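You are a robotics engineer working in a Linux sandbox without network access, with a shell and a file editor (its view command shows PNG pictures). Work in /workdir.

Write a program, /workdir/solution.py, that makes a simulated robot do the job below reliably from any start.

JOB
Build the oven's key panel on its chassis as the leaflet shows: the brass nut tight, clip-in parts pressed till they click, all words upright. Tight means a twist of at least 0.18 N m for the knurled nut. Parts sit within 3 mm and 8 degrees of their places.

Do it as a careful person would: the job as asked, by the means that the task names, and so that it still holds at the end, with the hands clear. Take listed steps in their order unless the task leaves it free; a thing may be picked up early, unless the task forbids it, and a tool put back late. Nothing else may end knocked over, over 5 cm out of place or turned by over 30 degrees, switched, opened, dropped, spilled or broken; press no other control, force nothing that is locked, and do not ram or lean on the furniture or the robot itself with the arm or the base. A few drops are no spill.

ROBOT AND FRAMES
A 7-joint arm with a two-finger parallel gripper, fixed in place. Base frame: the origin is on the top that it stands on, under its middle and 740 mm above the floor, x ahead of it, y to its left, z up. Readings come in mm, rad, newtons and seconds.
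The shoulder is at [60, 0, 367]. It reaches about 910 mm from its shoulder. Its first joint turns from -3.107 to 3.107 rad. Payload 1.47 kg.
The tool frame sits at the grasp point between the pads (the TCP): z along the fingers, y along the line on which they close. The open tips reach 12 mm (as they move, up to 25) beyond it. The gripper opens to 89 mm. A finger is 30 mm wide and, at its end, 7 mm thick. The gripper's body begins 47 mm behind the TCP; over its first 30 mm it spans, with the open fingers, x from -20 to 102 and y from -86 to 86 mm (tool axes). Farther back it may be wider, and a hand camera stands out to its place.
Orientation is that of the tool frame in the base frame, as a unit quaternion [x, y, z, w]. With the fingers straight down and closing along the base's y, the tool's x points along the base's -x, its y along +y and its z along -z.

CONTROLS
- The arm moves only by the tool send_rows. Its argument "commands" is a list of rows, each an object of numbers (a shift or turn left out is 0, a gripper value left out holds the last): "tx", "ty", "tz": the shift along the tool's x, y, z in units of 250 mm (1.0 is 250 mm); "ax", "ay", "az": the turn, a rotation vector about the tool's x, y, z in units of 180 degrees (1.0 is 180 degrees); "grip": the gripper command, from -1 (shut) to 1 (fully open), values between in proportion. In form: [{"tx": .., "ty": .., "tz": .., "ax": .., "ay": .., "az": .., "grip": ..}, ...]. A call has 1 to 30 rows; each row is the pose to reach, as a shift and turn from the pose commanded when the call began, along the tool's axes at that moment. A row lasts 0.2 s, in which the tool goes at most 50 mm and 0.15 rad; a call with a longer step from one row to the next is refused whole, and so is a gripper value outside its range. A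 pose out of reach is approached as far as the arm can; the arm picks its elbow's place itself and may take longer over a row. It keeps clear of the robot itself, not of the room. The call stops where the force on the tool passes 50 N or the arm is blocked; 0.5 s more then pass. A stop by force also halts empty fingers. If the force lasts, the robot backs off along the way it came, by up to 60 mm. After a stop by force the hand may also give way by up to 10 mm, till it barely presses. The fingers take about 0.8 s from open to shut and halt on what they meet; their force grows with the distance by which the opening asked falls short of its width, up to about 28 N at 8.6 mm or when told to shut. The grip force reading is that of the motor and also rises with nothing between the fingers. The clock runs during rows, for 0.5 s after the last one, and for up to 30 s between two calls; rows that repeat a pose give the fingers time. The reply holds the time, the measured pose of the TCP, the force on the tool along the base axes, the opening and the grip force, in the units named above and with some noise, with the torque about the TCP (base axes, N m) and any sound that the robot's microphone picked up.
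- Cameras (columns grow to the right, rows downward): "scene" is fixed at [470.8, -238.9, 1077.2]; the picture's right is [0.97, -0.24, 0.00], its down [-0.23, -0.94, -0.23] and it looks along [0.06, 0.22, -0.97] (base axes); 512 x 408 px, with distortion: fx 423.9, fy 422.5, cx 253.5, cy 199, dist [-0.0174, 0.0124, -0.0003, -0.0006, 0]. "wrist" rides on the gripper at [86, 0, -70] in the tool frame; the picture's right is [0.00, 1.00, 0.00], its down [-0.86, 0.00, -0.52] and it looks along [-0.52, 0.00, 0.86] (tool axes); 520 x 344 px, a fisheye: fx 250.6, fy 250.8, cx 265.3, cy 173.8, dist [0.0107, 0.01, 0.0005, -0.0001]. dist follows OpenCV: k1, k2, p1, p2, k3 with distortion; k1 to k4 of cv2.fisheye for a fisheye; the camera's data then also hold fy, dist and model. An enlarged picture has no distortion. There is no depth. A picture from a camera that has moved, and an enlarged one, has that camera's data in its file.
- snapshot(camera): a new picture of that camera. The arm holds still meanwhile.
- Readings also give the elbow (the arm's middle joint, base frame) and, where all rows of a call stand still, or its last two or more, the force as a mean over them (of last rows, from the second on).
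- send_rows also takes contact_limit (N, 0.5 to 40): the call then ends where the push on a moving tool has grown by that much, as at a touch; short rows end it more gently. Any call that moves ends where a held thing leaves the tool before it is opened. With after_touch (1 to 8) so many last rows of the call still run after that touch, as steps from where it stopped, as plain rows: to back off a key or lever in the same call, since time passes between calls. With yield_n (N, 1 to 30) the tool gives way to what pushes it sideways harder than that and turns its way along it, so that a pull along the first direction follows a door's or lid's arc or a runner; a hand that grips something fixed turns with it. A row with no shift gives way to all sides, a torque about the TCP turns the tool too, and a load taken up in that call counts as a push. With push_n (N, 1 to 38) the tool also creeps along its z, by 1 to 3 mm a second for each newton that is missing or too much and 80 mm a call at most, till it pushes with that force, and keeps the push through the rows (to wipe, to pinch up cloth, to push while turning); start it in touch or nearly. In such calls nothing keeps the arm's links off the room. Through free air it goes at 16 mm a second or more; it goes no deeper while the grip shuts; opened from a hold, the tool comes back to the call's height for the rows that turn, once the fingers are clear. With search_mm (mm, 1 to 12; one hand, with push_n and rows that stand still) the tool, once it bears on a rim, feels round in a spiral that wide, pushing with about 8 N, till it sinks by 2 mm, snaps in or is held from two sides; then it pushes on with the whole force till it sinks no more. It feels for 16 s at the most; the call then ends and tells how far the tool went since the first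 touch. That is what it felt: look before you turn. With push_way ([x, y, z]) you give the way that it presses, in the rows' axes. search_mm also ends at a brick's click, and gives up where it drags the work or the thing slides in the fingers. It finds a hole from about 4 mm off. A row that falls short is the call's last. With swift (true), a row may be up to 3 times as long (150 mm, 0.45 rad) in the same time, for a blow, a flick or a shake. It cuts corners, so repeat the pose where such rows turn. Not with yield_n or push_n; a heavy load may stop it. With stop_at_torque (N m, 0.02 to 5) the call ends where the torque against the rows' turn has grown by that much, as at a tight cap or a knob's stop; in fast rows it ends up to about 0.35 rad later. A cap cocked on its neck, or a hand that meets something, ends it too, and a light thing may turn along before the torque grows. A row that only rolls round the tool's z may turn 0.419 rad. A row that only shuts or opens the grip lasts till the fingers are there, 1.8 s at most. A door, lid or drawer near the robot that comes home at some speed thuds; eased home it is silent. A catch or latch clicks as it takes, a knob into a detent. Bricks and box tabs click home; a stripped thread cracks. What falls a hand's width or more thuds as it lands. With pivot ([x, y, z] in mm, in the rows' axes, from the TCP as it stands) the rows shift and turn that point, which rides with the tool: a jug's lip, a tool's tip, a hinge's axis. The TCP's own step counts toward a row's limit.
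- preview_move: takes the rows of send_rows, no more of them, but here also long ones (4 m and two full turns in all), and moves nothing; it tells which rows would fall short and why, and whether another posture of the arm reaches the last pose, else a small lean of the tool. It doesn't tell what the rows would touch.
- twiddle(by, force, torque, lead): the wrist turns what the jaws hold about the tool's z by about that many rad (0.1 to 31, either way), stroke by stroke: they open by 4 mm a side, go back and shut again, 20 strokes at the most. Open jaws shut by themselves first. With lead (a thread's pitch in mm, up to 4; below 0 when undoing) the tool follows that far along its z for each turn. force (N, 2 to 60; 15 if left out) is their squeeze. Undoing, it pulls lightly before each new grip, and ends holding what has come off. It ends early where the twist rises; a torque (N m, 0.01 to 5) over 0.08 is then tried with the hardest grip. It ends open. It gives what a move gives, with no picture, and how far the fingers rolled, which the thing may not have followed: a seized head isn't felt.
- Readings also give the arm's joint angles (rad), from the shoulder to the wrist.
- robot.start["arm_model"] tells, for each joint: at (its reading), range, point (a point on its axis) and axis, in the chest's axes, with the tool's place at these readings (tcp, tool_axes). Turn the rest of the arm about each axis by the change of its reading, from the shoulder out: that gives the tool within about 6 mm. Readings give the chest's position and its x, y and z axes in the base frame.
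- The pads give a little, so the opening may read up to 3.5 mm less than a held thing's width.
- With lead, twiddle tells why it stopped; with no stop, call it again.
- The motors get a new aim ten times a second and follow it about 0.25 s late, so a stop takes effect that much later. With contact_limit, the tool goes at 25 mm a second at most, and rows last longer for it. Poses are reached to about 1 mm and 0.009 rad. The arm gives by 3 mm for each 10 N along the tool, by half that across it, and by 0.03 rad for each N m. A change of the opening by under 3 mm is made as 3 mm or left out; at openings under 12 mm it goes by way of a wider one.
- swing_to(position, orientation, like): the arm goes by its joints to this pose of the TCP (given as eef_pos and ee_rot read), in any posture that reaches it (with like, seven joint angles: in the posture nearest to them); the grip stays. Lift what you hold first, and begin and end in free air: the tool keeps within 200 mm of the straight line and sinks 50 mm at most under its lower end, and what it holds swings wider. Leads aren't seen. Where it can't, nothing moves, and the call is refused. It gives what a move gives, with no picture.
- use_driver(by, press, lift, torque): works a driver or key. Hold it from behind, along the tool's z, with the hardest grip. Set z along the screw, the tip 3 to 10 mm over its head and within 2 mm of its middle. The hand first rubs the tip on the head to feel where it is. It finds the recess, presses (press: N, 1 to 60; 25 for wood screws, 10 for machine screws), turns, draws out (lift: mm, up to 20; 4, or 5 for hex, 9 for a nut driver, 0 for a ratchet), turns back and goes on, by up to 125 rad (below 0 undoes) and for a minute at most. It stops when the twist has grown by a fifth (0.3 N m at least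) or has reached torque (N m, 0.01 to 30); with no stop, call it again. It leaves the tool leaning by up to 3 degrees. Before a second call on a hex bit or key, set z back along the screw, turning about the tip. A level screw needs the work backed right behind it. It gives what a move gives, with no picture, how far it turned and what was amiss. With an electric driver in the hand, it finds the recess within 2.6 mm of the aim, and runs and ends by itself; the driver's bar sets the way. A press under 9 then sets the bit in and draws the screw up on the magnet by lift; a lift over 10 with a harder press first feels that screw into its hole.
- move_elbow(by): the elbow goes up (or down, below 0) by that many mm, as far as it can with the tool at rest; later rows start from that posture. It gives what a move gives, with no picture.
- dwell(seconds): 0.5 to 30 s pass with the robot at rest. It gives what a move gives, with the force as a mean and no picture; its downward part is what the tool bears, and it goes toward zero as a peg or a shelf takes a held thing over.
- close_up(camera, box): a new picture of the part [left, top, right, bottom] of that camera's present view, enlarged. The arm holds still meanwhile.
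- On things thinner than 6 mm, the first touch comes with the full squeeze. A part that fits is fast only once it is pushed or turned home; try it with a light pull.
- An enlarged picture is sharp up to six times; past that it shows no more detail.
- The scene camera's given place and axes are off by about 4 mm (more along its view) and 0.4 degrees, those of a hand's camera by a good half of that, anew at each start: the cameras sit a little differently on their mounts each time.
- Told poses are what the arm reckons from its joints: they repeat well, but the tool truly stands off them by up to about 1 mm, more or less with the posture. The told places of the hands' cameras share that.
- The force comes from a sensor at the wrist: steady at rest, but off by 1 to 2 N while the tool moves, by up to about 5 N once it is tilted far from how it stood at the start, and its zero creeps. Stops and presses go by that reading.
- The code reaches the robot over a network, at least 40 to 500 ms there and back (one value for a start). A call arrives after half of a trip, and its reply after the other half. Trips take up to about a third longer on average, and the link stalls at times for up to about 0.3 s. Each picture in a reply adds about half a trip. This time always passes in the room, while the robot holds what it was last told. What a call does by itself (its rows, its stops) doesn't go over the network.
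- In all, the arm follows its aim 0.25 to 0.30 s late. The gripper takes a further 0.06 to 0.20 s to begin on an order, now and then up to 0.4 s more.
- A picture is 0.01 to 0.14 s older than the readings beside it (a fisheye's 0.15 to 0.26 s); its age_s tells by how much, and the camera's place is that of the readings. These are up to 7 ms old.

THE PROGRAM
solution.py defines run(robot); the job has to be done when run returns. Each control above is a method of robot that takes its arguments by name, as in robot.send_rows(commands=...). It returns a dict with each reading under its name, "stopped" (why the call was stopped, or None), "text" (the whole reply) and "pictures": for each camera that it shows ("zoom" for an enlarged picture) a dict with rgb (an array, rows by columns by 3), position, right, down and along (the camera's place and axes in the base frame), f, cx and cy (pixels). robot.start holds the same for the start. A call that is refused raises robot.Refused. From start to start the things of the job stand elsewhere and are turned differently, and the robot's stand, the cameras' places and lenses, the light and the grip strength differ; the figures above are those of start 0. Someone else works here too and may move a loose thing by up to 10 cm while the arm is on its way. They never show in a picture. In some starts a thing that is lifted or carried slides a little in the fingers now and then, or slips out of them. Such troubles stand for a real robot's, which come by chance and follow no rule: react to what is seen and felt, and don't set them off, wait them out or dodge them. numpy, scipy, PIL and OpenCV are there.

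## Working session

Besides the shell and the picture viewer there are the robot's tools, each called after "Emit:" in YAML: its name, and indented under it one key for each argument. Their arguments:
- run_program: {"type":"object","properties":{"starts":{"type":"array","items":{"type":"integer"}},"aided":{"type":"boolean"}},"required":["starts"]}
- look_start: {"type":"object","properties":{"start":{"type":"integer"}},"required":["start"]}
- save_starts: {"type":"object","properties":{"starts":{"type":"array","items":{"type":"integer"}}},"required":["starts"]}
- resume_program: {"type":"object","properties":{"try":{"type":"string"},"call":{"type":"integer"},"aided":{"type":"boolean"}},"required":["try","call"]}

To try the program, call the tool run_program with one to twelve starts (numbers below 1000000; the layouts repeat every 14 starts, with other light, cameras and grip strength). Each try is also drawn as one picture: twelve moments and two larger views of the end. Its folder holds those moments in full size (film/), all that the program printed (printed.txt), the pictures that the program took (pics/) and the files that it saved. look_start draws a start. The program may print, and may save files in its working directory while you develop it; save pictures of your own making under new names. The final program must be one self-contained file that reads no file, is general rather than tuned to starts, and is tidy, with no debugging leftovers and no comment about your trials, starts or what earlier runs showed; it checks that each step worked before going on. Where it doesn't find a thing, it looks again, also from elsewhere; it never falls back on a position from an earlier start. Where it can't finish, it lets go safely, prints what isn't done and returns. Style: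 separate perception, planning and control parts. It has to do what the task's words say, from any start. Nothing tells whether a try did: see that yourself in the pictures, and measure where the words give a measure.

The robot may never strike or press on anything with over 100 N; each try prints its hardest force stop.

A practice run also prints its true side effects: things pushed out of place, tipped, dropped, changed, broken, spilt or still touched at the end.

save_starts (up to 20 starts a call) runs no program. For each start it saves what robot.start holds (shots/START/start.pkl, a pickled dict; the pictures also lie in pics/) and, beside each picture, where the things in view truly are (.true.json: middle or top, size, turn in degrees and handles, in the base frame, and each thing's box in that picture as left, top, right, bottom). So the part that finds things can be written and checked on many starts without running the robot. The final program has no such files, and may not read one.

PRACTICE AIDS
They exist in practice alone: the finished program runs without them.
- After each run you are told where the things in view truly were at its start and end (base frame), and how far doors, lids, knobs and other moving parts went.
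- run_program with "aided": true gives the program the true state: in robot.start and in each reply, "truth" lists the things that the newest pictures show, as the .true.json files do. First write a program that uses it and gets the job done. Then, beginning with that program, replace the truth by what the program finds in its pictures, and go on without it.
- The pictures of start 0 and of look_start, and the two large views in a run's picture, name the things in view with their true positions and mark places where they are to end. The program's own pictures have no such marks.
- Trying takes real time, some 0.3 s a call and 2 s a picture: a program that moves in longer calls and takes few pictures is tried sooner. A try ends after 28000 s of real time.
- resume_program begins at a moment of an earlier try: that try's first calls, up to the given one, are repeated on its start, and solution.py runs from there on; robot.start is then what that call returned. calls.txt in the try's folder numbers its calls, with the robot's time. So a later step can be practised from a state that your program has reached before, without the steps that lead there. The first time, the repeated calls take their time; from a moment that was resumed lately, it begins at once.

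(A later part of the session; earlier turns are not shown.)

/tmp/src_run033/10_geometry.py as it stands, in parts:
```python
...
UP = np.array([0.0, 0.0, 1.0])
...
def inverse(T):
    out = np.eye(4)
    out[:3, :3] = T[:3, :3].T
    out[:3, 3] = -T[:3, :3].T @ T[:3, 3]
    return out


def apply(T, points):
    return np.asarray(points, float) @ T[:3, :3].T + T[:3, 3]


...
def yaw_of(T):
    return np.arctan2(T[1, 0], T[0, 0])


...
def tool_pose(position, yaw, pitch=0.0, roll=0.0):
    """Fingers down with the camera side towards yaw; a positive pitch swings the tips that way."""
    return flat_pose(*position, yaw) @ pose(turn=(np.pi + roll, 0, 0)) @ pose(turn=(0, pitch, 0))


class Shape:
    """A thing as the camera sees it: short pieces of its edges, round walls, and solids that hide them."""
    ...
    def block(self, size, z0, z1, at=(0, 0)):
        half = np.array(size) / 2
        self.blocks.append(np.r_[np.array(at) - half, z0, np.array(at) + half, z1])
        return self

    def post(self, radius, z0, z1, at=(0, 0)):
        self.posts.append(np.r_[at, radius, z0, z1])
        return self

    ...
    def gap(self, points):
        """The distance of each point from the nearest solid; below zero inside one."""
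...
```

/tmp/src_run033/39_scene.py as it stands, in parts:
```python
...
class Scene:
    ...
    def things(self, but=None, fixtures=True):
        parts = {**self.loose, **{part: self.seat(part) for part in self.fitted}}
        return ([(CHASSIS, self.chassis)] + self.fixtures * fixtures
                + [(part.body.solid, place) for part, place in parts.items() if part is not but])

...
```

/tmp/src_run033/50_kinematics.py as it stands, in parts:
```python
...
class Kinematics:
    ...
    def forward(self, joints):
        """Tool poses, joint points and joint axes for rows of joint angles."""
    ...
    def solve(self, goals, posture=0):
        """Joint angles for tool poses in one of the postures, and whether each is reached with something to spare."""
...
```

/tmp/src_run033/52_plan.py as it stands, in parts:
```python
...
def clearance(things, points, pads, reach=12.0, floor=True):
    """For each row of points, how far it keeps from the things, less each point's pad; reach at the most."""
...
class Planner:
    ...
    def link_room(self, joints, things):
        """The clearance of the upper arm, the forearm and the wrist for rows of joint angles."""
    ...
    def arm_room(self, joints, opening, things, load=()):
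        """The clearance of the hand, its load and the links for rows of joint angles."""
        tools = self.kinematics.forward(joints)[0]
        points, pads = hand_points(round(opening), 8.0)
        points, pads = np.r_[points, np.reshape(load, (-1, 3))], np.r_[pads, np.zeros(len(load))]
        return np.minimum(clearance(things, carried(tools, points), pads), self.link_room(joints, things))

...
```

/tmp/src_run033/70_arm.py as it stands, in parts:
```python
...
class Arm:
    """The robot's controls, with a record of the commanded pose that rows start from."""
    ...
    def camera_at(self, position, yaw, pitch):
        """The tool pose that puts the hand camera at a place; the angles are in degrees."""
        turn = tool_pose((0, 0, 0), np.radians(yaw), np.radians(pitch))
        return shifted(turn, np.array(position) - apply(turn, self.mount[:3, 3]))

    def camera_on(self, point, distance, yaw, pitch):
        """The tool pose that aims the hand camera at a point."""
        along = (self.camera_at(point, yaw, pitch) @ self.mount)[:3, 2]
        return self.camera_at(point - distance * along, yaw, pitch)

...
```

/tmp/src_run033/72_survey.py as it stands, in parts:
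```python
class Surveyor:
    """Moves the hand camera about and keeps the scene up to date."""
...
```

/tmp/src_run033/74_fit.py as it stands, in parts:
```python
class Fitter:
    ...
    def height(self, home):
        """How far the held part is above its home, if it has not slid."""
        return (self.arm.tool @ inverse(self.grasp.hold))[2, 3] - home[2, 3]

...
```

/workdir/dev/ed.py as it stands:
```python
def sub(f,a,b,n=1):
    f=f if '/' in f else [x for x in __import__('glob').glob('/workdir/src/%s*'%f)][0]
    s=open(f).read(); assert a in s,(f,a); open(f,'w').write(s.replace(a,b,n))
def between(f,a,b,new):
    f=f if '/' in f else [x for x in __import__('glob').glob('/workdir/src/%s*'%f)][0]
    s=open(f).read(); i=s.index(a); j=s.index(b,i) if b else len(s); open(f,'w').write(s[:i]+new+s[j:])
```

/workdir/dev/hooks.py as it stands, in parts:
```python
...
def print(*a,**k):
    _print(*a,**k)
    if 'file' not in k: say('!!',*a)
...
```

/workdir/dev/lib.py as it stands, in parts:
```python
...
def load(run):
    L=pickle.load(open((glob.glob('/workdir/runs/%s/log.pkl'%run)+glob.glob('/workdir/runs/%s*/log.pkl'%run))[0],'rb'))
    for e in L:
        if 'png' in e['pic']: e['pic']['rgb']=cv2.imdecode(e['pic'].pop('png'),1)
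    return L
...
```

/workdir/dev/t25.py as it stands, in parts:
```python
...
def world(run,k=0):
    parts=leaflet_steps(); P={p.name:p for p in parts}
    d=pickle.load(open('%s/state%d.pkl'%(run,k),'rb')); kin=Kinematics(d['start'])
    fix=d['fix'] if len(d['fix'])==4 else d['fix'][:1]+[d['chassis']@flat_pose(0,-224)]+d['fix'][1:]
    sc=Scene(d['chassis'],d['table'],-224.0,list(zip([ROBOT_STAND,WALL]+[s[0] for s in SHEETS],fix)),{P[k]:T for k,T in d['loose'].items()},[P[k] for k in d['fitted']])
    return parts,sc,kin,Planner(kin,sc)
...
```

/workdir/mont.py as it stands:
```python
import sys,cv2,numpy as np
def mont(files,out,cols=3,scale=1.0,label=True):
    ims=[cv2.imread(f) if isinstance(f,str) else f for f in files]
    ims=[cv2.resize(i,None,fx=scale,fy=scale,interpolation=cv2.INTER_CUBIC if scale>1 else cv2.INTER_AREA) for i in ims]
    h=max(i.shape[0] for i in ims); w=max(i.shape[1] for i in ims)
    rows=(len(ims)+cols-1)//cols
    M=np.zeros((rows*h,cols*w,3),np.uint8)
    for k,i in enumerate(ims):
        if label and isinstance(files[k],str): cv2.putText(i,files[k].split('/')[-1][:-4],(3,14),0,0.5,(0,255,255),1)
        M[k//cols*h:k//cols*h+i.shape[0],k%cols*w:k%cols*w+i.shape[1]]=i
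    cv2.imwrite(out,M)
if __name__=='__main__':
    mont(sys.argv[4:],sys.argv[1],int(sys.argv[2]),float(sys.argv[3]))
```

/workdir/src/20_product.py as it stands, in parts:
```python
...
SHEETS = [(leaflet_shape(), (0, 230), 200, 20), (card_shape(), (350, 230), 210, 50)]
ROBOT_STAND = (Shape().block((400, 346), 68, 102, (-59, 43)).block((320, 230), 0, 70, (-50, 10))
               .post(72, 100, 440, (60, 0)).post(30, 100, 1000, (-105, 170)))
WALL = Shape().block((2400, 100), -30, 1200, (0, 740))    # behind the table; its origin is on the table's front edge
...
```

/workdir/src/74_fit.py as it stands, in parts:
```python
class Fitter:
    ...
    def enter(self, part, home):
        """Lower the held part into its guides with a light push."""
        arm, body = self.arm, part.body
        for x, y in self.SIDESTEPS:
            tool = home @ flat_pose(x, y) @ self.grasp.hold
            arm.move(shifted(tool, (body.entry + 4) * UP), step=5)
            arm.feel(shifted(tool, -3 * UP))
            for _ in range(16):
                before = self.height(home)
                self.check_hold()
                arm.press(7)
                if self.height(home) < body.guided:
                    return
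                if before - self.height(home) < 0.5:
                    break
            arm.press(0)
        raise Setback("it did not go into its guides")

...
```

View /workdir/v/a.png

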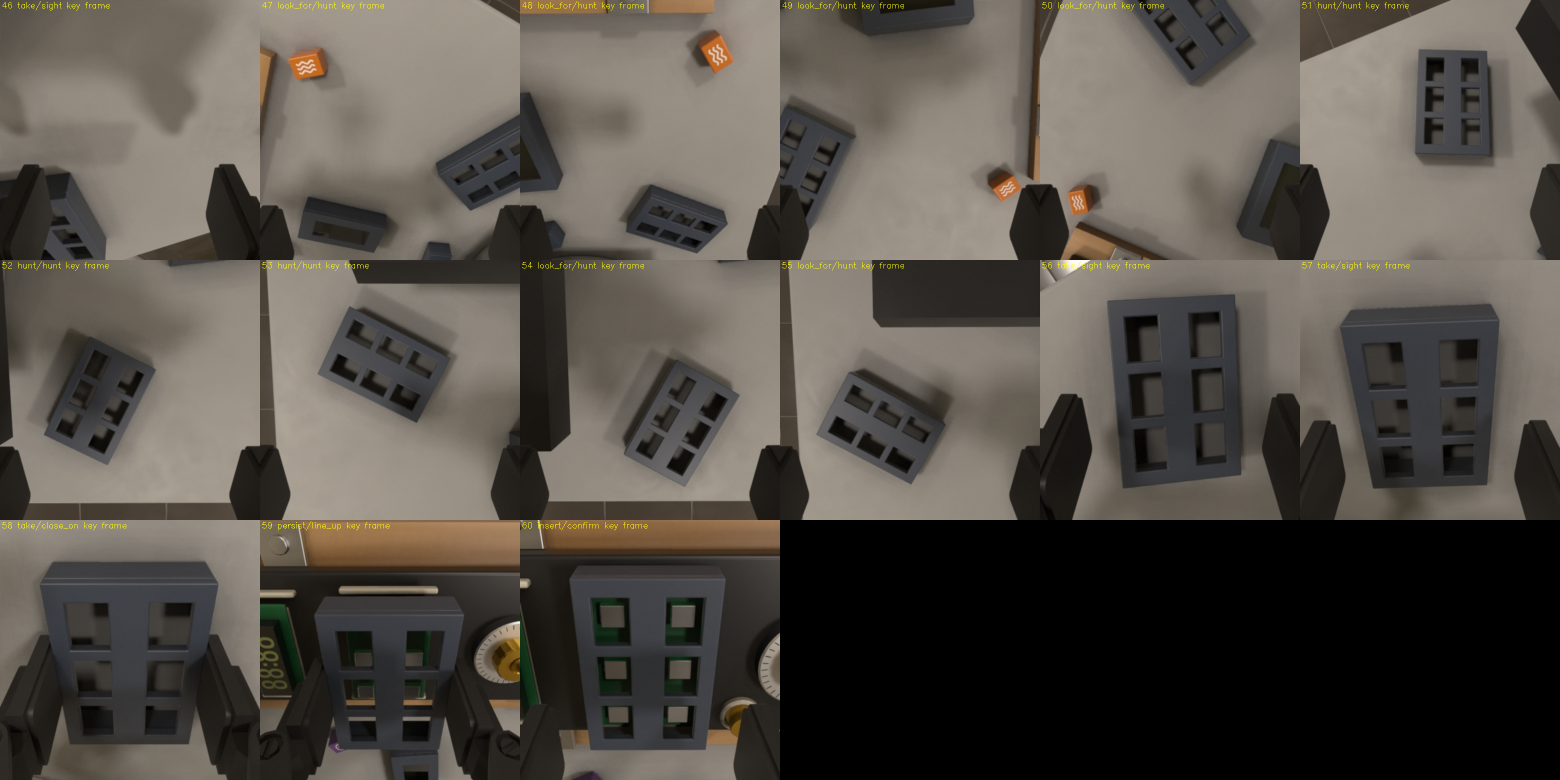

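```bash
cd /workdir && export OMP_NUM_THREADS=1 && for d in runs/033* runs/025_start8[2-5]; do echo -n "$(basename $d) $(sed -n '1,/^survey/p' $d/trace.txt | grep -c 'survey/scan') ; "; done; echo; cat > dev/t59.py <<'E'
import sys; sys.argv=['x']
exec(open('/workdir/dev/t25.py').read().split("if __name__")[0])
parts,sc,kin,pl=world('/workdir/runs/033_start103',7)
d=pickle.load(open('/workdir/runs/033_start103/state7.pkl','rb'))
class R: start=d['start']
arm=Arm(R)
for z in (420,450):
  for x in (330,345,360,380,420):
    print(z,x,end=': ')
    for y in (-300,-200,-88,0,100,200,300):
        j,w=kin.solve(arm.camera_at((x,y,z),0,0)); print(int(w[0]),'%.0f/%.0f'%(pl.arm_room(j,89,sc.things())[0],pl.link_room(j,sc.things())[0]),end='   ')
    print()
j,w=kin.solve(arm.camera_at((336,-88,420),0,0)); print(j,w); print(kin.forward(j)[1])
E
python3 dev/t59.py; cat src/38_fallen.py
```

```text
033_start100 8 ; 033_start101 16 ; 033_start102 20 ; 033_start103 8 ; 033_start104 8 ; 033_start108 16 ; 033_start93 8 ; 033_start95 16 ; 033_start96 16 ; 033_start97 24 ; 033_start98 16 ; 033_start99 16 ; 025_start82 16 ; 025_start83 8 ; 025_start84 8 ; 025_start85 16 ; 
420 330: 1 12/12   1 -27/-27   1 -28/-28   1 12/12   1 12/12   1 12/12   1 12/12   
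420 345: 1 12/12   1 -16/-16   1 -20/-20   1 12/12   1 12/12   1 12/12   1 12/12   
420 360: 1 12/12   1 -5/-5   1 -13/-13   1 12/12   1 12/12   1 12/12   1 12/12   
420 380: 1 12/12   1 12/12   1 -2/-2   1 12/12   1 12/12   1 12/12   1 12/12   
420 420: 1 12/12   1 12/12   1 12/12   1 12/12   1 12/12   1 12/12   1 12/12   
450 330: 1 12/12   1 -28/-28   1 -28/-28   1 12/12   1 12/12   1 12/12   1 12/12   
450 345: 1 12/12   1 -18/-18   1 -20/-20   1 12/12   1 12/12   1 12/12   1 12/12   
450 360: 1 12/12   1 -7/-7   1 -13/-13   1 12/12   1 12/12   1 12/12   1 12/12   
450 380: 1 12/12   1 9/9   1 -2/-2   1 12/12   1 12/12   1 12/12   1 12/12   
450 420: 1 12/12   1 12/12   1 12/12   1 12/12   1 12/12   1 12/12   1 12/12   
[[-0.43 -0.99  0.    2.72  0.    1.42 -0.43]] [ True]
[[[  60.1    -0.1   366.8 ]
  [  60.1    -0.1   366.8 ]
  [-162.51  103.    527.08]
  [-136.53   90.91  570.92]
  [ 181.36  -56.34  595.76]
  [ 181.36  -56.34  595.76]
  [ 250.27  -88.24  498.73]]]


def strangeness(part, view, point, table):
    """For each pixel, from 0 to 1, how unlike the part's surface it is."""
    scale = view.pixels_per_mm(point)
    if part.body.coiled:
        grey = view.shade.mean(2)
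        detail = cv2.GaussianBlur(grey, (0, 0), max(0.25 * scale, 0.7)) - cv2.GaussianBlur(grey, (0, 0), 0.8 * scale)
        glint = cv2.morphologyEx(np.abs(detail), cv2.MORPH_CLOSE, disc(round(0.7 * scale)))
        return 1 - np.clip(cv2.morphologyEx(glint, cv2.MORPH_OPEN, disc(round(2.5 * scale))) / 0.35, 0, 1)
    small = cv2.resize(view.rgb, None, fx=0.5, fy=0.5, interpolation=cv2.INTER_AREA)
    miss = np.clip((colour_misses(part, small, table, 12) - 0.1) / 0.35, 0, 1)
    return cv2.resize(np.float32(miss), tuple(view.size))


def directions(step, turn):
    """Unit vectors about a step apart, over the azimuths up to a turn; the axes are among them."""
    for polar in np.linspace(0, np.pi, 2 * round(np.pi / 2 / step) + 1):
        count = max(4 * round(turn * np.sin(polar) / step / 4), 1)
        yield from (heading(turn * k / count) * np.sin(polar) + UP * np.cos(polar) for k in range(count))


@lru_cache(maxsize=None)
def outlooks(body, count=44):
    """Directions in a body's frame, and for each its edges as seen from there: points, spans, normals, shares."""
    towards, tables = np.array(list(directions(0.26, 2 * np.pi))), []
    for toward in towards:
        edges = body.shape.seen_from(body.centre + 220 * unit(toward + 0.01))
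        share = np.cumsum(edges.weight * np.linalg.norm(edges.span, axis=1))
        edges = edges.pick(np.searchsorted(share, share[-1] * (np.arange(count) + 0.5) / count))
        beside = edges.points + 1.5 * edges.out - 100 * toward
        rim = edges.outline & ~body.solid.hides(beside, body.centre + 1e4 * toward)
        tables.append(np.c_[edges.points - body.centre, edges.span, edges.out, rim / max(rim.sum(), 1)])
    return towards, np.array(tables)


@lru_cache(maxsize=None)
def turns_of(body):
    """Rotations spread over all the ways in which a body can lie."""
    spin = 2 * np.pi / max(24, 2 * round(max(body.size) / 4))
    tilts = [turn_between(up, UP) for up in directions(0.26, 0.0 if body.round else np.pi)]
    yaws = np.arange(0, 2 * np.pi, spin)
    return np.array([(pose(turn=(0, 0, yaw)) @ tilt)[:3, :3] for tilt in tilts for yaw in yaws])


def lookalikes(body, view, strange, centres, step, bins=12):
    """How like the body a view is, for each of its turns and about nearby centres: (scores, each centre's column)."""
    middle, eye = centres.mean(0), view.pose[:3, 3]
    distance, plane = np.linalg.norm(eye - middle), shifted(turn_between(UP, unit(eye - middle)), middle)
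    cells = lambda points: np.round(points[..., :2] * distance / (distance - points[..., 2:]) / step).astype(int)
    spots, columns = np.unique(cells(apply(inverse(plane), centres)), axis=0, return_inverse=True)
    half = int(0.62 * np.linalg.norm(body.size) / step) + 3
    line = np.arange(-np.abs(spots).max() - half, np.abs(spots).max() + half + 0.6, 0.5) * step
    blurred = cv2.GaussianBlur(np.dstack([view.shade, strange]), (0, 0), 0.2 * step * view.pixels_per_mm(middle))
    flat, shown = view.flat(plane, line, line, blurred)
    grain = grain_of(flat[..., :3], 1.3) * shown[..., None]
    layers = [np.maximum(grain @ np.float32([np.cos(twice), np.sin(twice)]), 0)
              for twice in np.arange(bins) * 2 * np.pi / bins]
    layers = np.dstack(layers + [np.where(shown, flat[..., 3], 0.7)])[::2, ::2]
    turns, (towards, tables) = plane[:3, :3].T @ turns_of(body), outlooks(body)
    table = tables[np.argmax(turns[:, 2] @ towards.T, axis=1)]
    points, spans, outs = (table[..., k:k + 3] @ turns.transpose(0, 2, 1) for k in (0, 3, 6))
    normals = np.round(np.arctan2(spans[..., 0], -spans[..., 1]) / np.pi * bins).astype(int) % bins
    index = lambda points, layer: (cells(points) @ (1, len(layers))) * (bins + 1) + layer
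    aside = 1.3 * step * outs
    places = np.c_[index(points, normals), index(points + aside, bins), index(points - aside, bins)]
    weights = np.c_[np.full(normals.shape, 1 / normals.shape[1]), 0.3 * table[..., 9], -0.6 * table[..., 9]]
    used, places = np.unique(places, return_inverse=True)
    row_starts = np.arange(len(turns) + 1) * weights.shape[1]
    templates = sparse.csr_matrix((np.float32(weights.ravel()), places.ravel(), row_starts))
    origins = ((spots + np.abs(spots).max() + half) @ (1, len(layers))) * (bins + 1)
    return templates @ np.float32(layers).ravel()[used[:, None] + origins], columns.ravel()


def glimpses(part, views, point, reach, scene, each=5):
    """Poses in which a part may lie near a point, each with how well all the views bear it out."""
    body, turns, tile = part.body, turns_of(part.body), 52
    step, strange = max(1.3, max(body.size) / 26), [strangeness(part, view, point, scene.table) for view in views]
    if body.round:
        heights = (body.size[0] * np.hypot(turns[:, 2, 0], turns[:, 2, 1]) + body.size[2] * np.abs(turns[:, 2, 2])) / 2
    else:
        heights = np.abs(turns[:, 2]) @ body.size / 2
    level = np.abs(turns[:, 2]).max(1) > 0.999
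    line = np.arange(-tile / 2, tile / 2, step)
    for middle in point * (1, 1, 0) + grid(reach + 0.3 * tile, tile):
        centres = middle + np.array(list(itertools.product(line, line, np.arange(heights.min(), 62, step))))
        gaps = clearance(scene.things(part), centres[:, None], 0.0, reach=60.0, floor=False)
        centres = centres[(gaps > 1.5) & (np.minimum(gaps, centres[:, 2]) < heights.max() + step)]
        if len(centres) < 9:
            continue
        seen = [lookalikes(body, view, image, centres, step) for view, image in zip(views, strange)]
        likely = np.argsort(-sum(scores.max(0)[columns] for scores, columns in seen))[:400]
        joint = sum(scores[:, columns[likely]] for scores, columns in seen) / len(views)
        lift = centres[likely, 2] - heights[:, None]
        joint += 0.04 * (level[:, None] & (np.abs(lift) < step)) - (lift < -step)
        for _ in range(each):
            row, column = np.unravel_index(np.argmax(joint), joint.shape)
            place = pose(centres[likely[column]], Rotation.from_matrix(turns[row]).as_rotvec()) @ pose(-body.centre)
            yield joint[row, column], place
            alike = np.einsum("nij,ij->n", turns, turns[row]) > 1 + 2 * np.cos(0.3)
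            joint[np.ix_(alike, np.linalg.norm(centres[likely] - centres[likely[column]], axis=1) < 2.1 * step)] = -1


def weigh(part, views, fit, scene, covers):
    """A sighting from a fit to several views: edges, colour and print count for it, a clash with things against it."""
    body, place = part.body, fit.pose
    inner = apply(place, np.r_[body.outline(-1.0, body.deck - 1), body.outline(-0.25 * body.size[1], body.size[2] / 3)])
    gaps = clearance(scene.things(part), inner[:, None], 0.0, floor=False)
    clash = np.mean(gaps < -0.8) + np.mean(inner[:, 2] < -0.8)
    quality = fit.score * min(1.0, fit.seen / 0.7)
    quality -= np.median([surface_miss(part, view, place, scene.table) for view in views])
    quality += 0.03 * place[2, 2] - 1.5 * clash * (scene.over_seat(part, place) is None)
    if body.hollow:
        upturned = place @ body.flip if place[2, 2] > 0 else place
        bore = np.median([mark_match(hole_mark(7.5), view, upturned, body.hollow)[0] for view in views])
        quality -= max(place[2, 2] * (bore - 0.45), 0)
    if part.mark is None:
        return Sighting(part, place, quality, True)
    top, matches = apply(place, [2 * body.centre]), []
    for view in views:
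        eye = view.pose[:3, 3]
        hidden = any(shape.hides(apply(inverse(T), top), apply(inverse(T), eye), 0.5)[0] for shape, T in covers)
        if unit(eye - top[0]) @ place[:3, 2] > 0.3 and not hidden:
            upright, turned = mark_match(part.mark, view, place, body.size[2])
            matches.append(upright - max(turned - upright, 0) if part.worded else upright)
    best = max(matches, default=0.45)
    return Sighting(part, place, quality + 0.5 * (min(best, 0.8) - 0.5), best > 0.58)


def find_fallen(part, views, point, reach, scene):
    """The likeliest pose of a part that lies any way round near a point."""
    body, things = part.body, scene.things(part)
    slack = (3, 3, 3, 0.15, 0.15, 0.002 if body.round else 0.15)
    rough = sorted(glimpses(part, views, point, reach, scene), key=lambda pair: -pair[0])
    wide = max(5, round(0.06 * max(body.size) * views[0].pixels_per_mm(point)))

    def settle(place, rounds):
        near = [(shape, T) for shape, T in things if shape.gap(apply(inverse(T) @ place, [body.centre]))[0] < 70]
        return weigh(part, views, refine(body.shape, views, place, slack, near, rounds), scene, near)

    quality = lambda sighting: sighting.quality
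    guesses = [place for _, place in rough[:16]]
    if np.linalg.norm((scene.seat(part)[:3, 3] - point)[:2]) < reach:
        guesses += [shifted(scene.seat(part), lift * UP) for lift in np.arange(0, body.entry, 3.0)]
    found = [settle(place, ((wide, wide / 2), (4, 2), (3, 1.5))) for place in guesses]
    quarters = (0, 2) if body.round else (0, 1, 2, 3)
    for sighting in sorted(found, key=quality)[-2:]:
        for quarter, half in itertools.product(quarters, (0, 1) if part.worded else (0,)):
            rolled = sighting.pose @ body.rolled((quarter * np.pi / 2, 0, 0)) @ body.rolled((0, 0, half * np.pi))
            found.append(settle(rolled, ((6, 3), (4, 2), (3, 1.5))))
    best = max(found, key=quality)
    nudges = [pose(sign * 3 * axis) for axis in np.eye(3) for sign in (-1, 1)]
    nudges += [body.rolled(sign * 0.12 * axis) for axis in np.eye(3)[:2] for sign in (-1, 1)]
    best = max([best] + [settle(best.pose @ nudge, ((5, 2.5), (3, 1.5), (3, 1.5))) for nudge in nudges], key=quality)
    place, lying = body.tidied(best.pose), body.on_face(best.pose)
    rests = np.abs(apply(place, body.corners()) - apply(lying, body.corners()))[:, 2].max() < 2.8
    return Sighting(part, lying if rests else place, best.quality, best.legible)
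```

```bash
cd /workdir && grep -l "leant" runs/*/trace.txt; grep -h "leant" runs/029*/trace.txt | cut -c1-330; grep -h -o "row [0-9]*: the arm would[^;]*" runs/*/trace.txt | sed 's/row [0-9]*: //' | sort | uniq -c; ls runs/033_start103/film | head -20; grep -n "survey" runs/033_start95/trace.txt runs/024_start81/trace.txt | head -40 | cut -c1-150
```

```text
runs/020_start48/trace.txt
runs/029_start1/trace.txt
runs/030_start24/trace.txt
runs/030_start25/trace.txt
runs/032_start24/trace.txt
runs/032_start38/trace.txt
305 swing_to  travel/swing t=723.9 p=[173.8, 410.6, 305.7] F=[-0.7, 1.1, 0.6] T=[-0.02, -0.07, 0.01] o=62.5 g=0 STOP ['the wrist leant on something, up to 53 N', 'hardest press of base, trunk or arm so far: 52 N', 'stops so far: 1', 'stopped: the arm was blocked (hand on something outside); the commanded pose is now the measured
306 send_rows persist/take t=725.2 p=[173.7, 410.7, 305.6] F=[-0.7, 1.0, 0.8] T=[0.0, -0.07, 0.02] o=54.5 g=0 ['the wrist leant on something, up to 12 N', 'hardest press of base, trunk or arm so far: 52 N', 'stops so far: 1']
    104 the arm would meet the robot's body
00_0s.png
01_41s.png
02_67s.png
03_103s.png
04_150s.png
05_209s.png
06_262s.png
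07_455s.png
08_632s.png
09_822s.png
10_916s.png
11_1042s.png
runs/033_start95/trace.txt:21: 20 send_rows survey t=34.8 p=[550.0, -155.7, 342.0] F=[-0.1, -0.7, -0.5] T=[0.12, -0.01, 0.0] o=88.8 g=0 
runs/033_start95/trace.txt:24: 23 close_up #6 survey/scan 
runs/033_start95/trace.txt:25: 24 close_up #7 survey/scan 
runs/033_start95/trace.txt:28: 27 close_up #8 survey/scan 
runs/033_start95/trace.txt:29: 28 close_up #9 survey/scan 
runs/033_start95/trace.txt:32: 31 close_up #10 survey/scan 
runs/033_start95/trace.txt:33: 32 close_up #11 survey/scan 
runs/033_start95/trace.txt:36: 35 close_up #12 survey/scan 
runs/033_start95/trace.txt:37: 36 close_up #13 survey/scan 
runs/033_start95/trace.txt:40: 39 close_up #14 survey/scan 
runs/033_start95/trace.txt:41: 40 close_up #15 survey/scan 
runs/033_start95/trace.txt:44: 43 close_up #16 survey/scan 
runs/033_start95/trace.txt:45: 44 close_up #17 survey/scan 
runs/033_start95/trace.txt:48: 47 close_up #18 survey/scan 
runs/033_start95/trace.txt:49: 48 close_up #19 survey/scan 
runs/033_start95/trace.txt:52: 51 close_up #20 survey/scan 
runs/033_start95/trace.txt:53: 52 close_up #21 survey/scan 
runs/033_start95/trace.txt:54:survey: missing []
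runs/024_start81/trace.txt:21: 20 send_rows survey t=29.0 p=[454.7, -274.0, 113.9] F=[0.1, 0.3, 0.1] T=[-0.05, 0.01, 0.0] o=88.8 g=0 
runs/024_start81/trace.txt:24: 23 close_up #6 survey/scan 
runs/024_start81/trace.txt:25: 24 close_up #7 survey/scan 
runs/024_start81/trace.txt:28: 27 close_up #8 survey/scan 
runs/024_start81/trace.txt:29: 28 close_up #9 survey/scan 
runs/024_start81/trace.txt:32: 31 close_up #10 survey/scan 
runs/024_start81/trace.txt:33: 32 close_up #11 survey/scan 
runs/024_start81/trace.txt:36: 35 close_up #12 survey/scan 
runs/024_start81/trace.txt:37: 36 close_up #13 survey/scan 
runs/024_start81/trace.txt:40: 39 close_up #14 survey/scan 
runs/024_start81/trace.txt:41: 40 close_up #15 survey/scan 
runs/024_start81/trace.txt:44: 43 close_up #16 survey/scan 
runs/024_start81/trace.txt:45: 44 close_up #17 survey/scan 
runs/024_start81/trace.txt:48: 47 close_up #18 survey/scan 
runs/024_start81/trace.txt:49: 48 close_up #19 survey/scan 
runs/024_start81/trace.txt:52: 51 close_up #20 survey/scan 
runs/024_start81/trace.txt:53: 52 close_up #21 survey/scan 
runs/024_start81/trace.txt:56: 55 close_up #22 survey/scan 
runs/024_start81/trace.txt:57: 56 close_up #23 survey/scan 
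runs/024_start81/trace.txt:60: 59 close_up #24 survey/scan 
runs/024_start81/trace.txt:61: 60 close_up #25 survey/scan 
runs/024_start81/trace.txt:64: 63 close_up #26 survey/scan 
```

View /workdir/runs/033_start95/film.png

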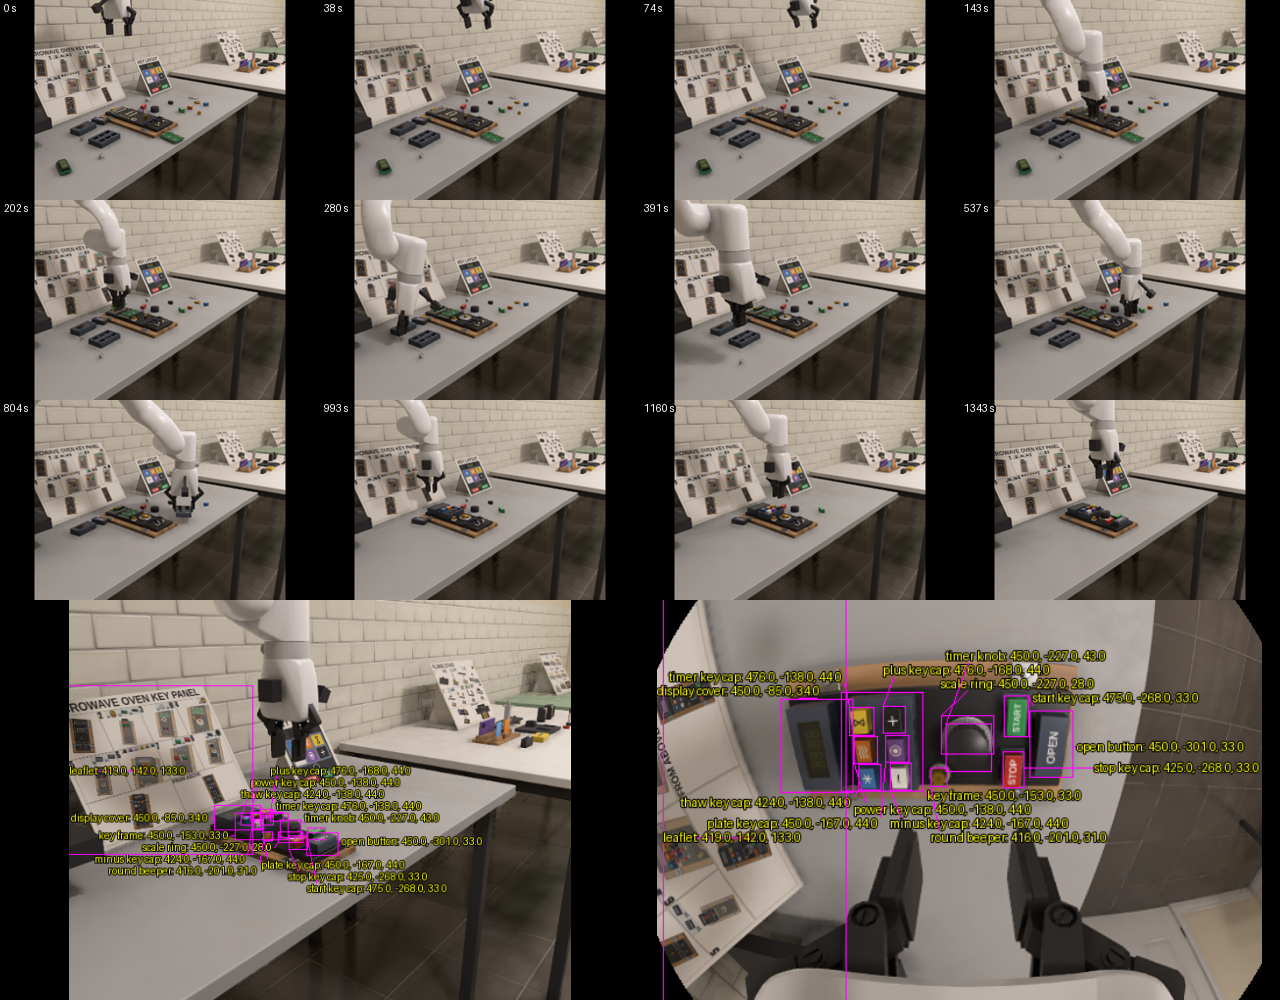

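```bash
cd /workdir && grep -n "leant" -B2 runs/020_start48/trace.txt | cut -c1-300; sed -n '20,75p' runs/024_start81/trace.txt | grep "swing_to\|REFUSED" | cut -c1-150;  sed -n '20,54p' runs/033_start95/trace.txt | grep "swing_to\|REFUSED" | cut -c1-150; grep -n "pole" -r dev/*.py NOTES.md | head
```

```text
478-429 REFUSED travel/swing swing_to was refused: it found no way there; nothing moved
479-430 swing_to  travel/swing t=695.0 p=[527.1, 59.9, 96.0] F=[0.0, -0.1, -0.6] T=[-0.05, -0.01, -0.02] o=14.0 g=28 
480:431 swing_to  travel/swing t=698.9 p=[595.0, 252.6, 96.9] F=[-0.3, -0.1, -2.6] T=[-0.31, -0.19, 0.04] o=14.0 g=27 ['the wrist leant on something, up to 6 N']
 21 swing_to  <genexpr>/leg t=31.1 p=[244.3, -187.4, 379.1] F=[0.2, 0.4, -0.1] T=[-0.05, 0.02, 0.0] o=88.8 g=0 
 25 swing_to  <genexpr>/leg t=40.3 p=[355.2, -187.3, 358.6] F=[-0.5, -0.2, 0.2] T=[0.02, -0.08, 0.01] o=88.8 g=0 
 29 swing_to  <genexpr>/leg t=50.7 p=[576.0, -187.0, 359.1] F=[0.0, -0.2, 0.2] T=[0.02, 0.0, 0.01] o=88.8 g=0 
 33 swing_to  <genexpr>/leg t=59.2 p=[743.3, -186.9, 353.1] F=[0.1, 0.1, 0.2] T=[-0.02, 0.01, 0.0] o=88.8 g=0 
 37 swing_to  <genexpr>/leg t=66.5 p=[244.0, -97.1, 378.7] F=[0.3, 0.1, -0.1] T=[-0.01, 0.05, 0.0] o=88.8 g=0 
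 41 swing_to  <genexpr>/leg t=75.1 p=[356.0, -97.3, 359.2] F=[0.1, -0.4, 0.1] T=[0.04, 0.01, 0.01] o=88.8 g=0 
 45 swing_to  <genexpr>/leg t=85.6 p=[576.2, -96.9, 359.9] F=[-0.2, 0.0, 0.4] T=[0.0, -0.02, -0.01] o=88.8 g=0 
 49 swing_to  <genexpr>/leg t=94.1 p=[743.9, -97.0, 353.6] F=[-0.4, 0.1, 0.0] T=[-0.02, -0.06, -0.01] o=88.8 g=0 
 53 swing_to  <genexpr>/leg t=100.7 p=[243.7, -277.1, 379.1] F=[-0.2, -0.2, 0.2] T=[0.04, -0.03, -0.01] o=88.8 g=0 
 57 swing_to  <genexpr>/leg t=111.8 p=[355.6, -276.5, 358.3] F=[0.1, 0.0, -0.3] T=[0.0, -0.01, 0.0] o=88.8 g=0 
 61 swing_to  <genexpr>/leg t=123.9 p=[574.7, -278.0, 358.7] F=[0.2, -0.1, 0.5] T=[0.01, 0.04, 0.0] o=88.8 g=0 
 65 swing_to  <genexpr>/leg t=133.4 p=[742.8, -278.2, 353.6] F=[-0.2, -0.2, 0.3] T=[0.03, -0.02, 0.01] o=88.8 g=0 
 70 swing_to  <genexpr>/leg t=142.0 p=[671.4, -329.6, 105.8] F=[-0.3, 0.0, -0.1] T=[0.02, -0.01, 0.0] o=23.6 g=0 
 21 swing_to  travel/swing t=37.9 p=[575.8, -185.8, 359.4] F=[-0.4, -0.4, -0.1] T=[0.06, -0.06, 0.01] o=88.8 g=0 
 25 swing_to  travel/swing t=49.5 p=[744.1, -185.6, 354.1] F=[-0.3, -0.5, 0.2] T=[0.07, -0.06, 0.03] o=88.8 g=0 
 29 swing_to  travel/swing t=56.9 p=[575.3, -95.9, 359.2] F=[0.1, -0.7, -0.6] T=[0.11, 0.0, 0.03] o=88.8 g=0 
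 33 swing_to  travel/swing t=68.8 p=[744.1, -95.9, 354.2] F=[-0.8, -0.6, 0.1] T=[0.07, -0.1, 0.02] o=88.8 g=0 
 37 swing_to  travel/swing t=77.5 p=[244.1, -276.1, 378.6] F=[-0.1, -0.3, -0.1] T=[0.06, -0.02, 0.0] o=88.8 g=0 
 41 swing_to  travel/swing t=91.6 p=[356.3, -276.0, 359.5] F=[-0.4, -0.3, -0.1] T=[0.06, -0.05, 0.01] o=88.8 g=0 
 45 swing_to  travel/swing t=106.6 p=[575.0, -276.5, 359.4] F=[-0.1, -0.4, -0.4] T=[0.06, -0.03, 0.01] o=88.8 g=0 
 49 swing_to  travel/swing t=119.4 p=[743.8, -275.9, 353.9] F=[-0.1, -0.8, 0.0] T=[0.12, -0.03, 0.04] o=88.8 g=0 
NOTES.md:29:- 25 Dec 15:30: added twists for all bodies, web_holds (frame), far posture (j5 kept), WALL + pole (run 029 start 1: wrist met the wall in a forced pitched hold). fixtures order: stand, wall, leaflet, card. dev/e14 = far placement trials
```

```bash
cd /workdir && python3 - <<'E'
import cv2,glob
from mont import mont
ims=[cv2.imread(f) for f in sorted(glob.glob('runs/032_start25/film/*'))[:3]+sorted(glob.glob('runs/033_start108/film/*'))[:2]+['start0/pics/000_scene.png']]
ims=[cv2.resize(i,(512,408)) for i in ims]
mont(ims,'v/a.png',3,1.0)
E
```

```text
(no output)
```

View /workdir/v/a.png

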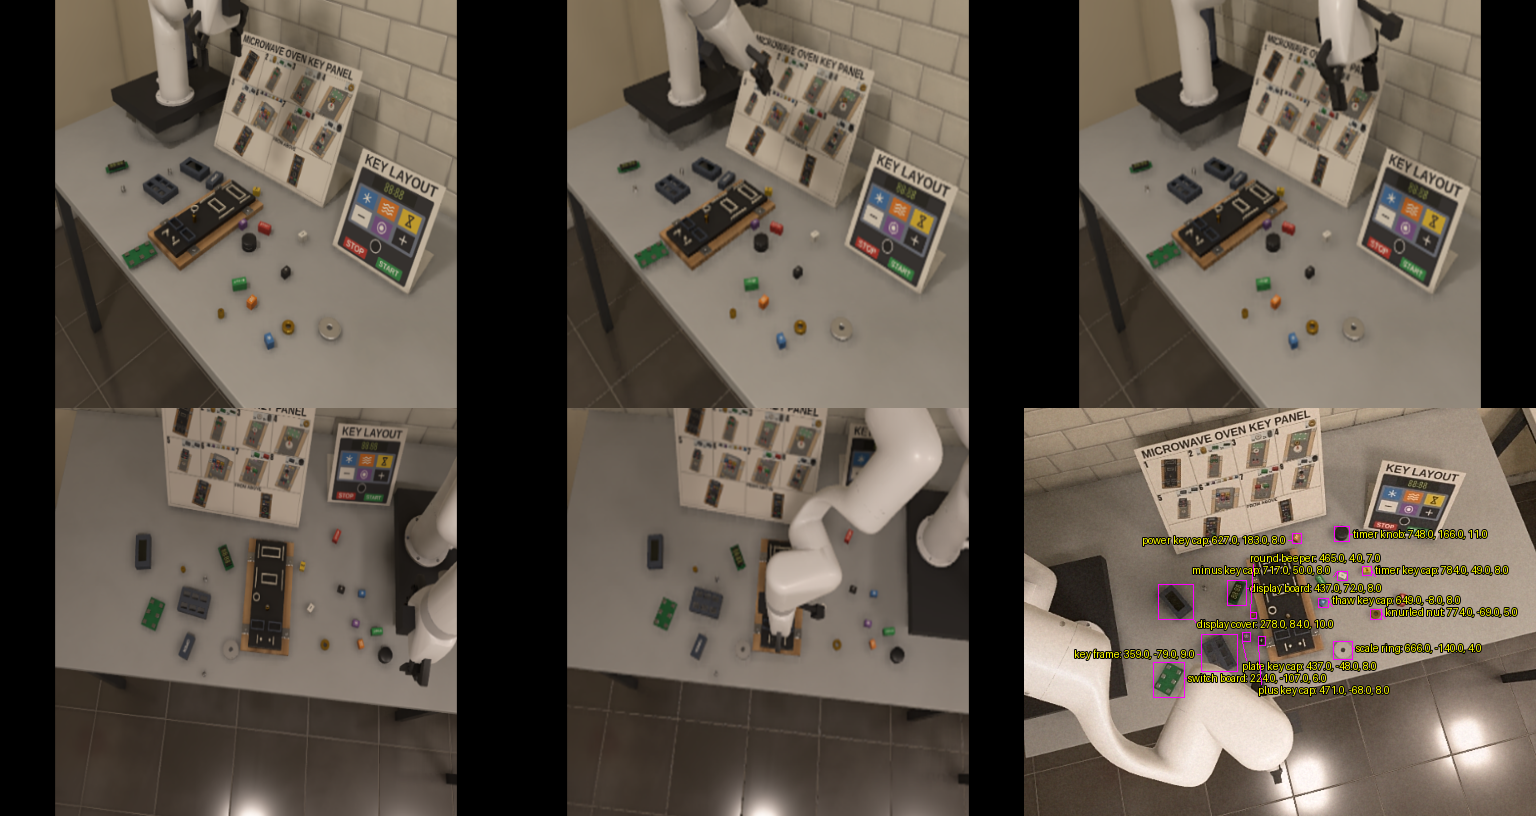

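```bash
cd /workdir && export OMP_NUM_THREADS=1 && python3 - <<'E'
exec(open('dev/ed.py').read())
sub('20','''ROBOT_STAND = (Shape().block((400, 346), 68, 102, (-59, 43)).block((320, 230), 0, 70, (-50, 10))
               .post(72, 100, 440, (60, 0)).post(30, 100, 1000, (-105, 170)))''','''ROBOT_STAND = (Shape().block((400, 346), 68, 102, (-59, 43)).block((320, 230), 0, 70, (-50, 10))
               .post(72, 100, 440, (60, 0)))''')
sub('74','''                if self.height(home) < body.guided:
                    return''','''                if self.height(home) < body.guided or "snap" in arm.heard:
                    return''')
E
cat dev/mkhunts.py; cat dev/t31.py; cat > dev/t60.py <<'E'
import sys; sys.argv=['x']
exec(open('/workdir/dev/t25.py').read().split("if __name__")[0])
def old_link(self,joints,things):
    tools, centres, _ = self.kinematics.forward(joints)
    links=np.linspace(centres[:,5],tools[:,:3,3]-150*tools[:,:3,2],5,axis=1); return clearance(things,links,55.0)
new_link=Planner.link_room
for run in sorted(glob.glob('/workdir/runs/033_*')):
    parts,sc,kin,pl=world(run,0); d=pickle.load(open(run+'/state0.pkl','rb'))
    class R: start=d['start']
    arm=Arm(R); C=sc.chassis; res=[]
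    rng=np.random.default_rng(0)
    pts=[apply(C,(rng.uniform(-380,380),rng.uniform(-200,200),0))*(1,1,0)+18*UP for _ in range(25)]
    pts=[p for p in pts if p[0]>140 and np.hypot(p[0]-60,p[1])<830]
    for f in (old_link,new_link):
        Planner.link_room=f
        def ok(T):
            j,w=kin.solve(T); return bool(w[0] and pl.arm_room(j,89,sc.things())[0]>=8)
        a=sum(ok(arm.camera_at((x,C[1,3]+s,450),0,p)) for s in (0,90,-90) for x,p,_,_ in Surveyor.STRIPS)
        b=sum(ok(arm.camera_at(apply(C,(x,60,425)),np.degrees(yaw_of(C))+90,35)) for x in (100,-60,230))
        c=sum(ok(C@tool_pose((0,y,90),np.radians(yaw))) for yaw,y in ((90, 50), (150, 0), (0, 90), (-90, -60), (0, -90)))
        e=sum(ok(arm.camera_at((np.clip(p[0]+60,330,800),p[1],420),0,18 if p[0]>300 else 0)) for p in pts)
        h=[sum(any(ok(arm.camera_on(p,215,side+t,pi)) for pi in (-6,10,24,45) for t in (0,25,-25)) for side in (-90,0,90,180)) for p in pts]
        res.append((a,b,c,e,len(pts),sum(h),min(h)))
    print(run[-3:],*res,flush=True)
E
python3 dev/t60.py
```

```text
exec(open('/workdir/dev/t18.py').read().split("if __name__")[0])
H=[]
for run in sorted(glob.glob('/workdir/runs/0[12][0-9]_*')):
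    if run.split('/')[-1][:3]<'019': continue
    L=pickle.load(open(run+'/log.pkl','rb'))
    for i,e in enumerate(L):
        if 'hunt' in e:
            h=e['hunt']; es=L[i+1-h['n']:i+1]
            c=[t for x in es for t in x['truth'] or [] if t['name']==TN[h['part']]]
            t=min(c,key=lambda t:np.linalg.norm(np.array(t['centre'])-h['point'])) if c else None
            if run[-11:-8]=='021' and not (h['part'] in ('timer knob','knurled nut','left spring','right spring','scale ring') or h['q']<0.6): continue
            H.append(dict(h,run=run[-11:],i=i,truth=t,es=es))
pickle.dump(H,open('/workdir/dev/hunts.pkl','wb')); print(len(H))
exec(open('/workdir/dev/t18.py').read().split("if __name__")[0])
ims=[]
for spec in sys.argv[3:]:
    run,name,sel=spec.split(':'); L=pickle.load(open('/workdir/runs/%s/log.pkl'%run,'rb')); part={p.name:p for p in leaflet_steps()}[name]
    hs=[i for i,e in enumerate(L) if 'hunt' in e and e['hunt']['part']==name]
    for k in map(int,sel.split(',')):
        i=hs[k]; h=L[i]['hunt']
        for x in L[i+1-h['n']:i+1][:4]:
            v=View(dict(x['pic'],rgb=cv2.imdecode(x['pic']['png'],1)),x['corr'],[(finger_shape(x['o']),x['tool'])]); t=tr(x,name)
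            im=draw(v,edges_in_sight(part.body.shape,h['pose'],v)[0],inverse(v.pose)@h['pose'])
            cv2.putText(im,'%s %s q%.2f %s'%(run[-2:],name,h['q'],t and (t['tilt'],t['centre'][2])),(3,16),0,0.55,(0,255,255),1); ims.append(im)
mont(ims,'v/a.png',int(sys.argv[1]),float(sys.argv[2]))
100 (12, 3, 5, 24, 24, 88, 0) (12, 3, 5, 24, 24, 88, 0)
101 (12, 3, 5, 22, 22, 86, 2) (12, 3, 5, 22, 22, 86, 2)
102 (12, 3, 5, 24, 24, 93, 2) (12, 3, 5, 24, 24, 90, 2)
103 (12, 3, 5, 22, 22, 82, 0) (12, 3, 5, 22, 22, 79, 0)
104 (12, 3, 5, 24, 24, 87, 0) (12, 3, 5, 24, 24, 87, 0)
108 (12, 3, 4, 22, 22, 88, 4) (12, 3, 4, 22, 22, 86, 3)
t93 (12, 2, 5, 24, 24, 86, 1) (12, 2, 5, 24, 24, 84, 0)
t95 (12, 2, 4, 21, 22, 84, 2) (12, 2, 4, 21, 22, 82, 0)
t96 (12, 3, 5, 24, 24, 87, 0) (12, 3, 5, 24, 24, 87, 0)
t97 (12, 2, 5, 24, 24, 89, 1) (12, 2, 5, 24, 24, 88, 1)
t98 (12, 2, 5, 24, 24, 92, 1) (12, 2, 5, 24, 24, 91, 1)
t99 (12, 3, 5, 22, 22, 86, 2) (12, 3, 5, 22, 22, 86, 2)
```

```bash
cd /workdir && export OMP_NUM_THREADS=1 && cat > dev/t61.py <<'E'
import sys; A=sys.argv[1:]; sys.argv=['x']
exec(open('/workdir/dev/t25.py').read().split("if __name__")[0])
for run in A:
    run='/workdir/runs/033_start'+run
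    parts,sc,kin,pl=world(run,0); d=pickle.load(open(run+'/state0.pkl','rb')); sc.loose={}
    class R: start=d['start']
    arm=Arm(R); C=sc.chassis
    def ok(T):
        j,w=kin.solve(T); return bool(w[0] and pl.arm_room(j,89,sc.things())[0]>=8)
    print(run[-3:],C[:2,3])
    for y in range(240,-201,-40):
        row=''
        for x in range(-400,401,50):
            p=apply(C,(x,y,0))*(1,1,0)+18*UP
            if p[0]<130 or np.hypot(p[0]-60,p[1])>840: row+='  '; continue
            if min(s.gap(apply(inverse(T),p[None]))[0] for s,T in sc.fixtures)<5: row+=' #'; continue
            row+=' %d'%sum(any(ok(arm.camera_on(p,215,side+t,pi)) for pi in (-6,10,24,45) for t in (0,25,-25)) for side in (-90,0,90,180))
        print('%5d'%y,row,flush=True)
E
(python3 dev/t61.py 93 108 > /tmp/a.txt & python3 dev/t61.py 95 104 > /tmp/b.txt; wait); paste /tmp/a.txt /tmp/b.txt | column -t -s$'\t'
```

```text
bash: column: command not found
```

```bash
paste /tmp/a.txt /tmp/b.txt
```

```text
t93 [550.04 113.3 ]	t95 [ 449.97 -186.16]
  240  4 4 4 4 4 4 4 4 # # # # 2 2      	  240      0 1 # # # # 4 4 4 4 4 4 # # #
  200  4 4 4 4 4 4 4 4 4 4 4 4 4 2      	  200      0 0 3 4 4 4 4 4 4 4 4 4 # # #
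  160  4 4 4 4 4 4 4 4 4 4 4 4 4 2 2    	  160      0 0 2 4 4 4 4 4 4 4 4 4 4 4 1
  120  4 4 4 4 4 4 4 4 4 4 4 4 4 3 2    	  120      0 0 2 4 4 4 4 4 4 4 4 4 4 4 1
   80  3 4 4 4 4 4 4 4 4 4 4 4 4 3 2    	   80      0 3 4 4 4 4 4 4 4 4 4 4 4 4 1
   40  2 3 4 4 4 4 4 4 4 4 4 4 4 3 2    	   40      2 3 4 4 4 4 4 4 4 4 4 4 4 4 2
    0  0 3 4 4 4 4 4 4 4 4 4 4 4 4 2    	    0      4 4 4 4 4 4 4 4 4 4 4 4 4 3 2
  -40  0 3 3 4 4 4 4 4 4 4 4 4 4 4 1    	  -40      4 4 4 4 4 4 4 4 4 4 4 4 4 3 2
  -80  0 0 3 4 4 4 4 4 4 4 4 4 4 4 2    	  -80      4 4 4 4 4 4 4 4 4 4 4 4 4 2 2
 -120  0 0 3 4 4 4 4 4 4 4 4 4 4 4 1    	 -120      4 4 4 4 4 4 4 4 4 4 4 4 4 2  
 -160  0 1 3 4 4 4 4 4 4 4 4 4 4 4 2    	 -160      4 4 4 4 4 4 4 4 4 4 4 4 3 2  
 -200  0 3 4 4 4 4 4 4 4 4 4 4 4 4 1    	 -200      4 4 4 4 4 4 4 4 4 4 4 4 2 2  
108 [499.32 136.46]	104 [500.5  114.16]
  240    0 # # # # # # # # 4 4 4 4 3 0  	  240    4 4 # # # # # # # # 4 3 2 2    
  200    1 4 4 4 4 4 4 # # 4 4 4 3 1 0  	  200    4 4 4 4 4 4 4 4 4 4 4 4 4 2    
  160  1 1 4 4 4 4 4 4 4 4 4 4 4 3 0 0  	  160    4 4 4 4 4 4 4 4 4 4 4 4 4 2 2  
  120  1 1 4 4 4 4 4 4 4 4 4 4 4 3 0 0  	  120    4 4 4 4 4 4 4 4 4 4 4 4 4 3 2  
   80    1 4 4 4 4 4 4 4 4 4 4 4 3 1 0  	   80    3 4 4 4 4 4 4 4 4 4 4 4 4 3 2  
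   40    1 4 4 4 4 4 4 4 4 4 4 4 4 3 0  	   40    2 3 4 4 4 4 4 4 4 4 4 4 4 3 2  
    0    2 4 4 4 4 4 4 4 4 4 4 4 4 3 2  	    0    0 3 4 4 4 4 4 4 4 4 4 4 4 4 2  
  -40    2 3 4 4 4 4 4 4 4 4 4 4 4 4 2  	  -40    0 3 3 4 4 4 4 4 4 4 4 4 4 4 1  
  -80    2 3 4 4 4 4 4 4 4 4 4 4 4 4 4  	  -80    0 0 3 4 4 4 4 4 4 4 4 4 4 4 2  
 -120    2 2 4 4 4 4 4 4 4 4 4 4 4 4 4  	 -120    0 0 3 4 4 4 4 4 4 4 4 4 4 4 1  
 -160      2 4 4 4 4 4 4 4 4 4 4 4 4 4  	 -160    0 1 3 4 4 4 4 4 4 4 4 4 4 4 2  
 -200      2 4 4 4 4 4 4 4 4 4 4 4 4 4  	 -200    0 3 4 4 4 4 4 4 4 4 4 4 4 4 1  
```

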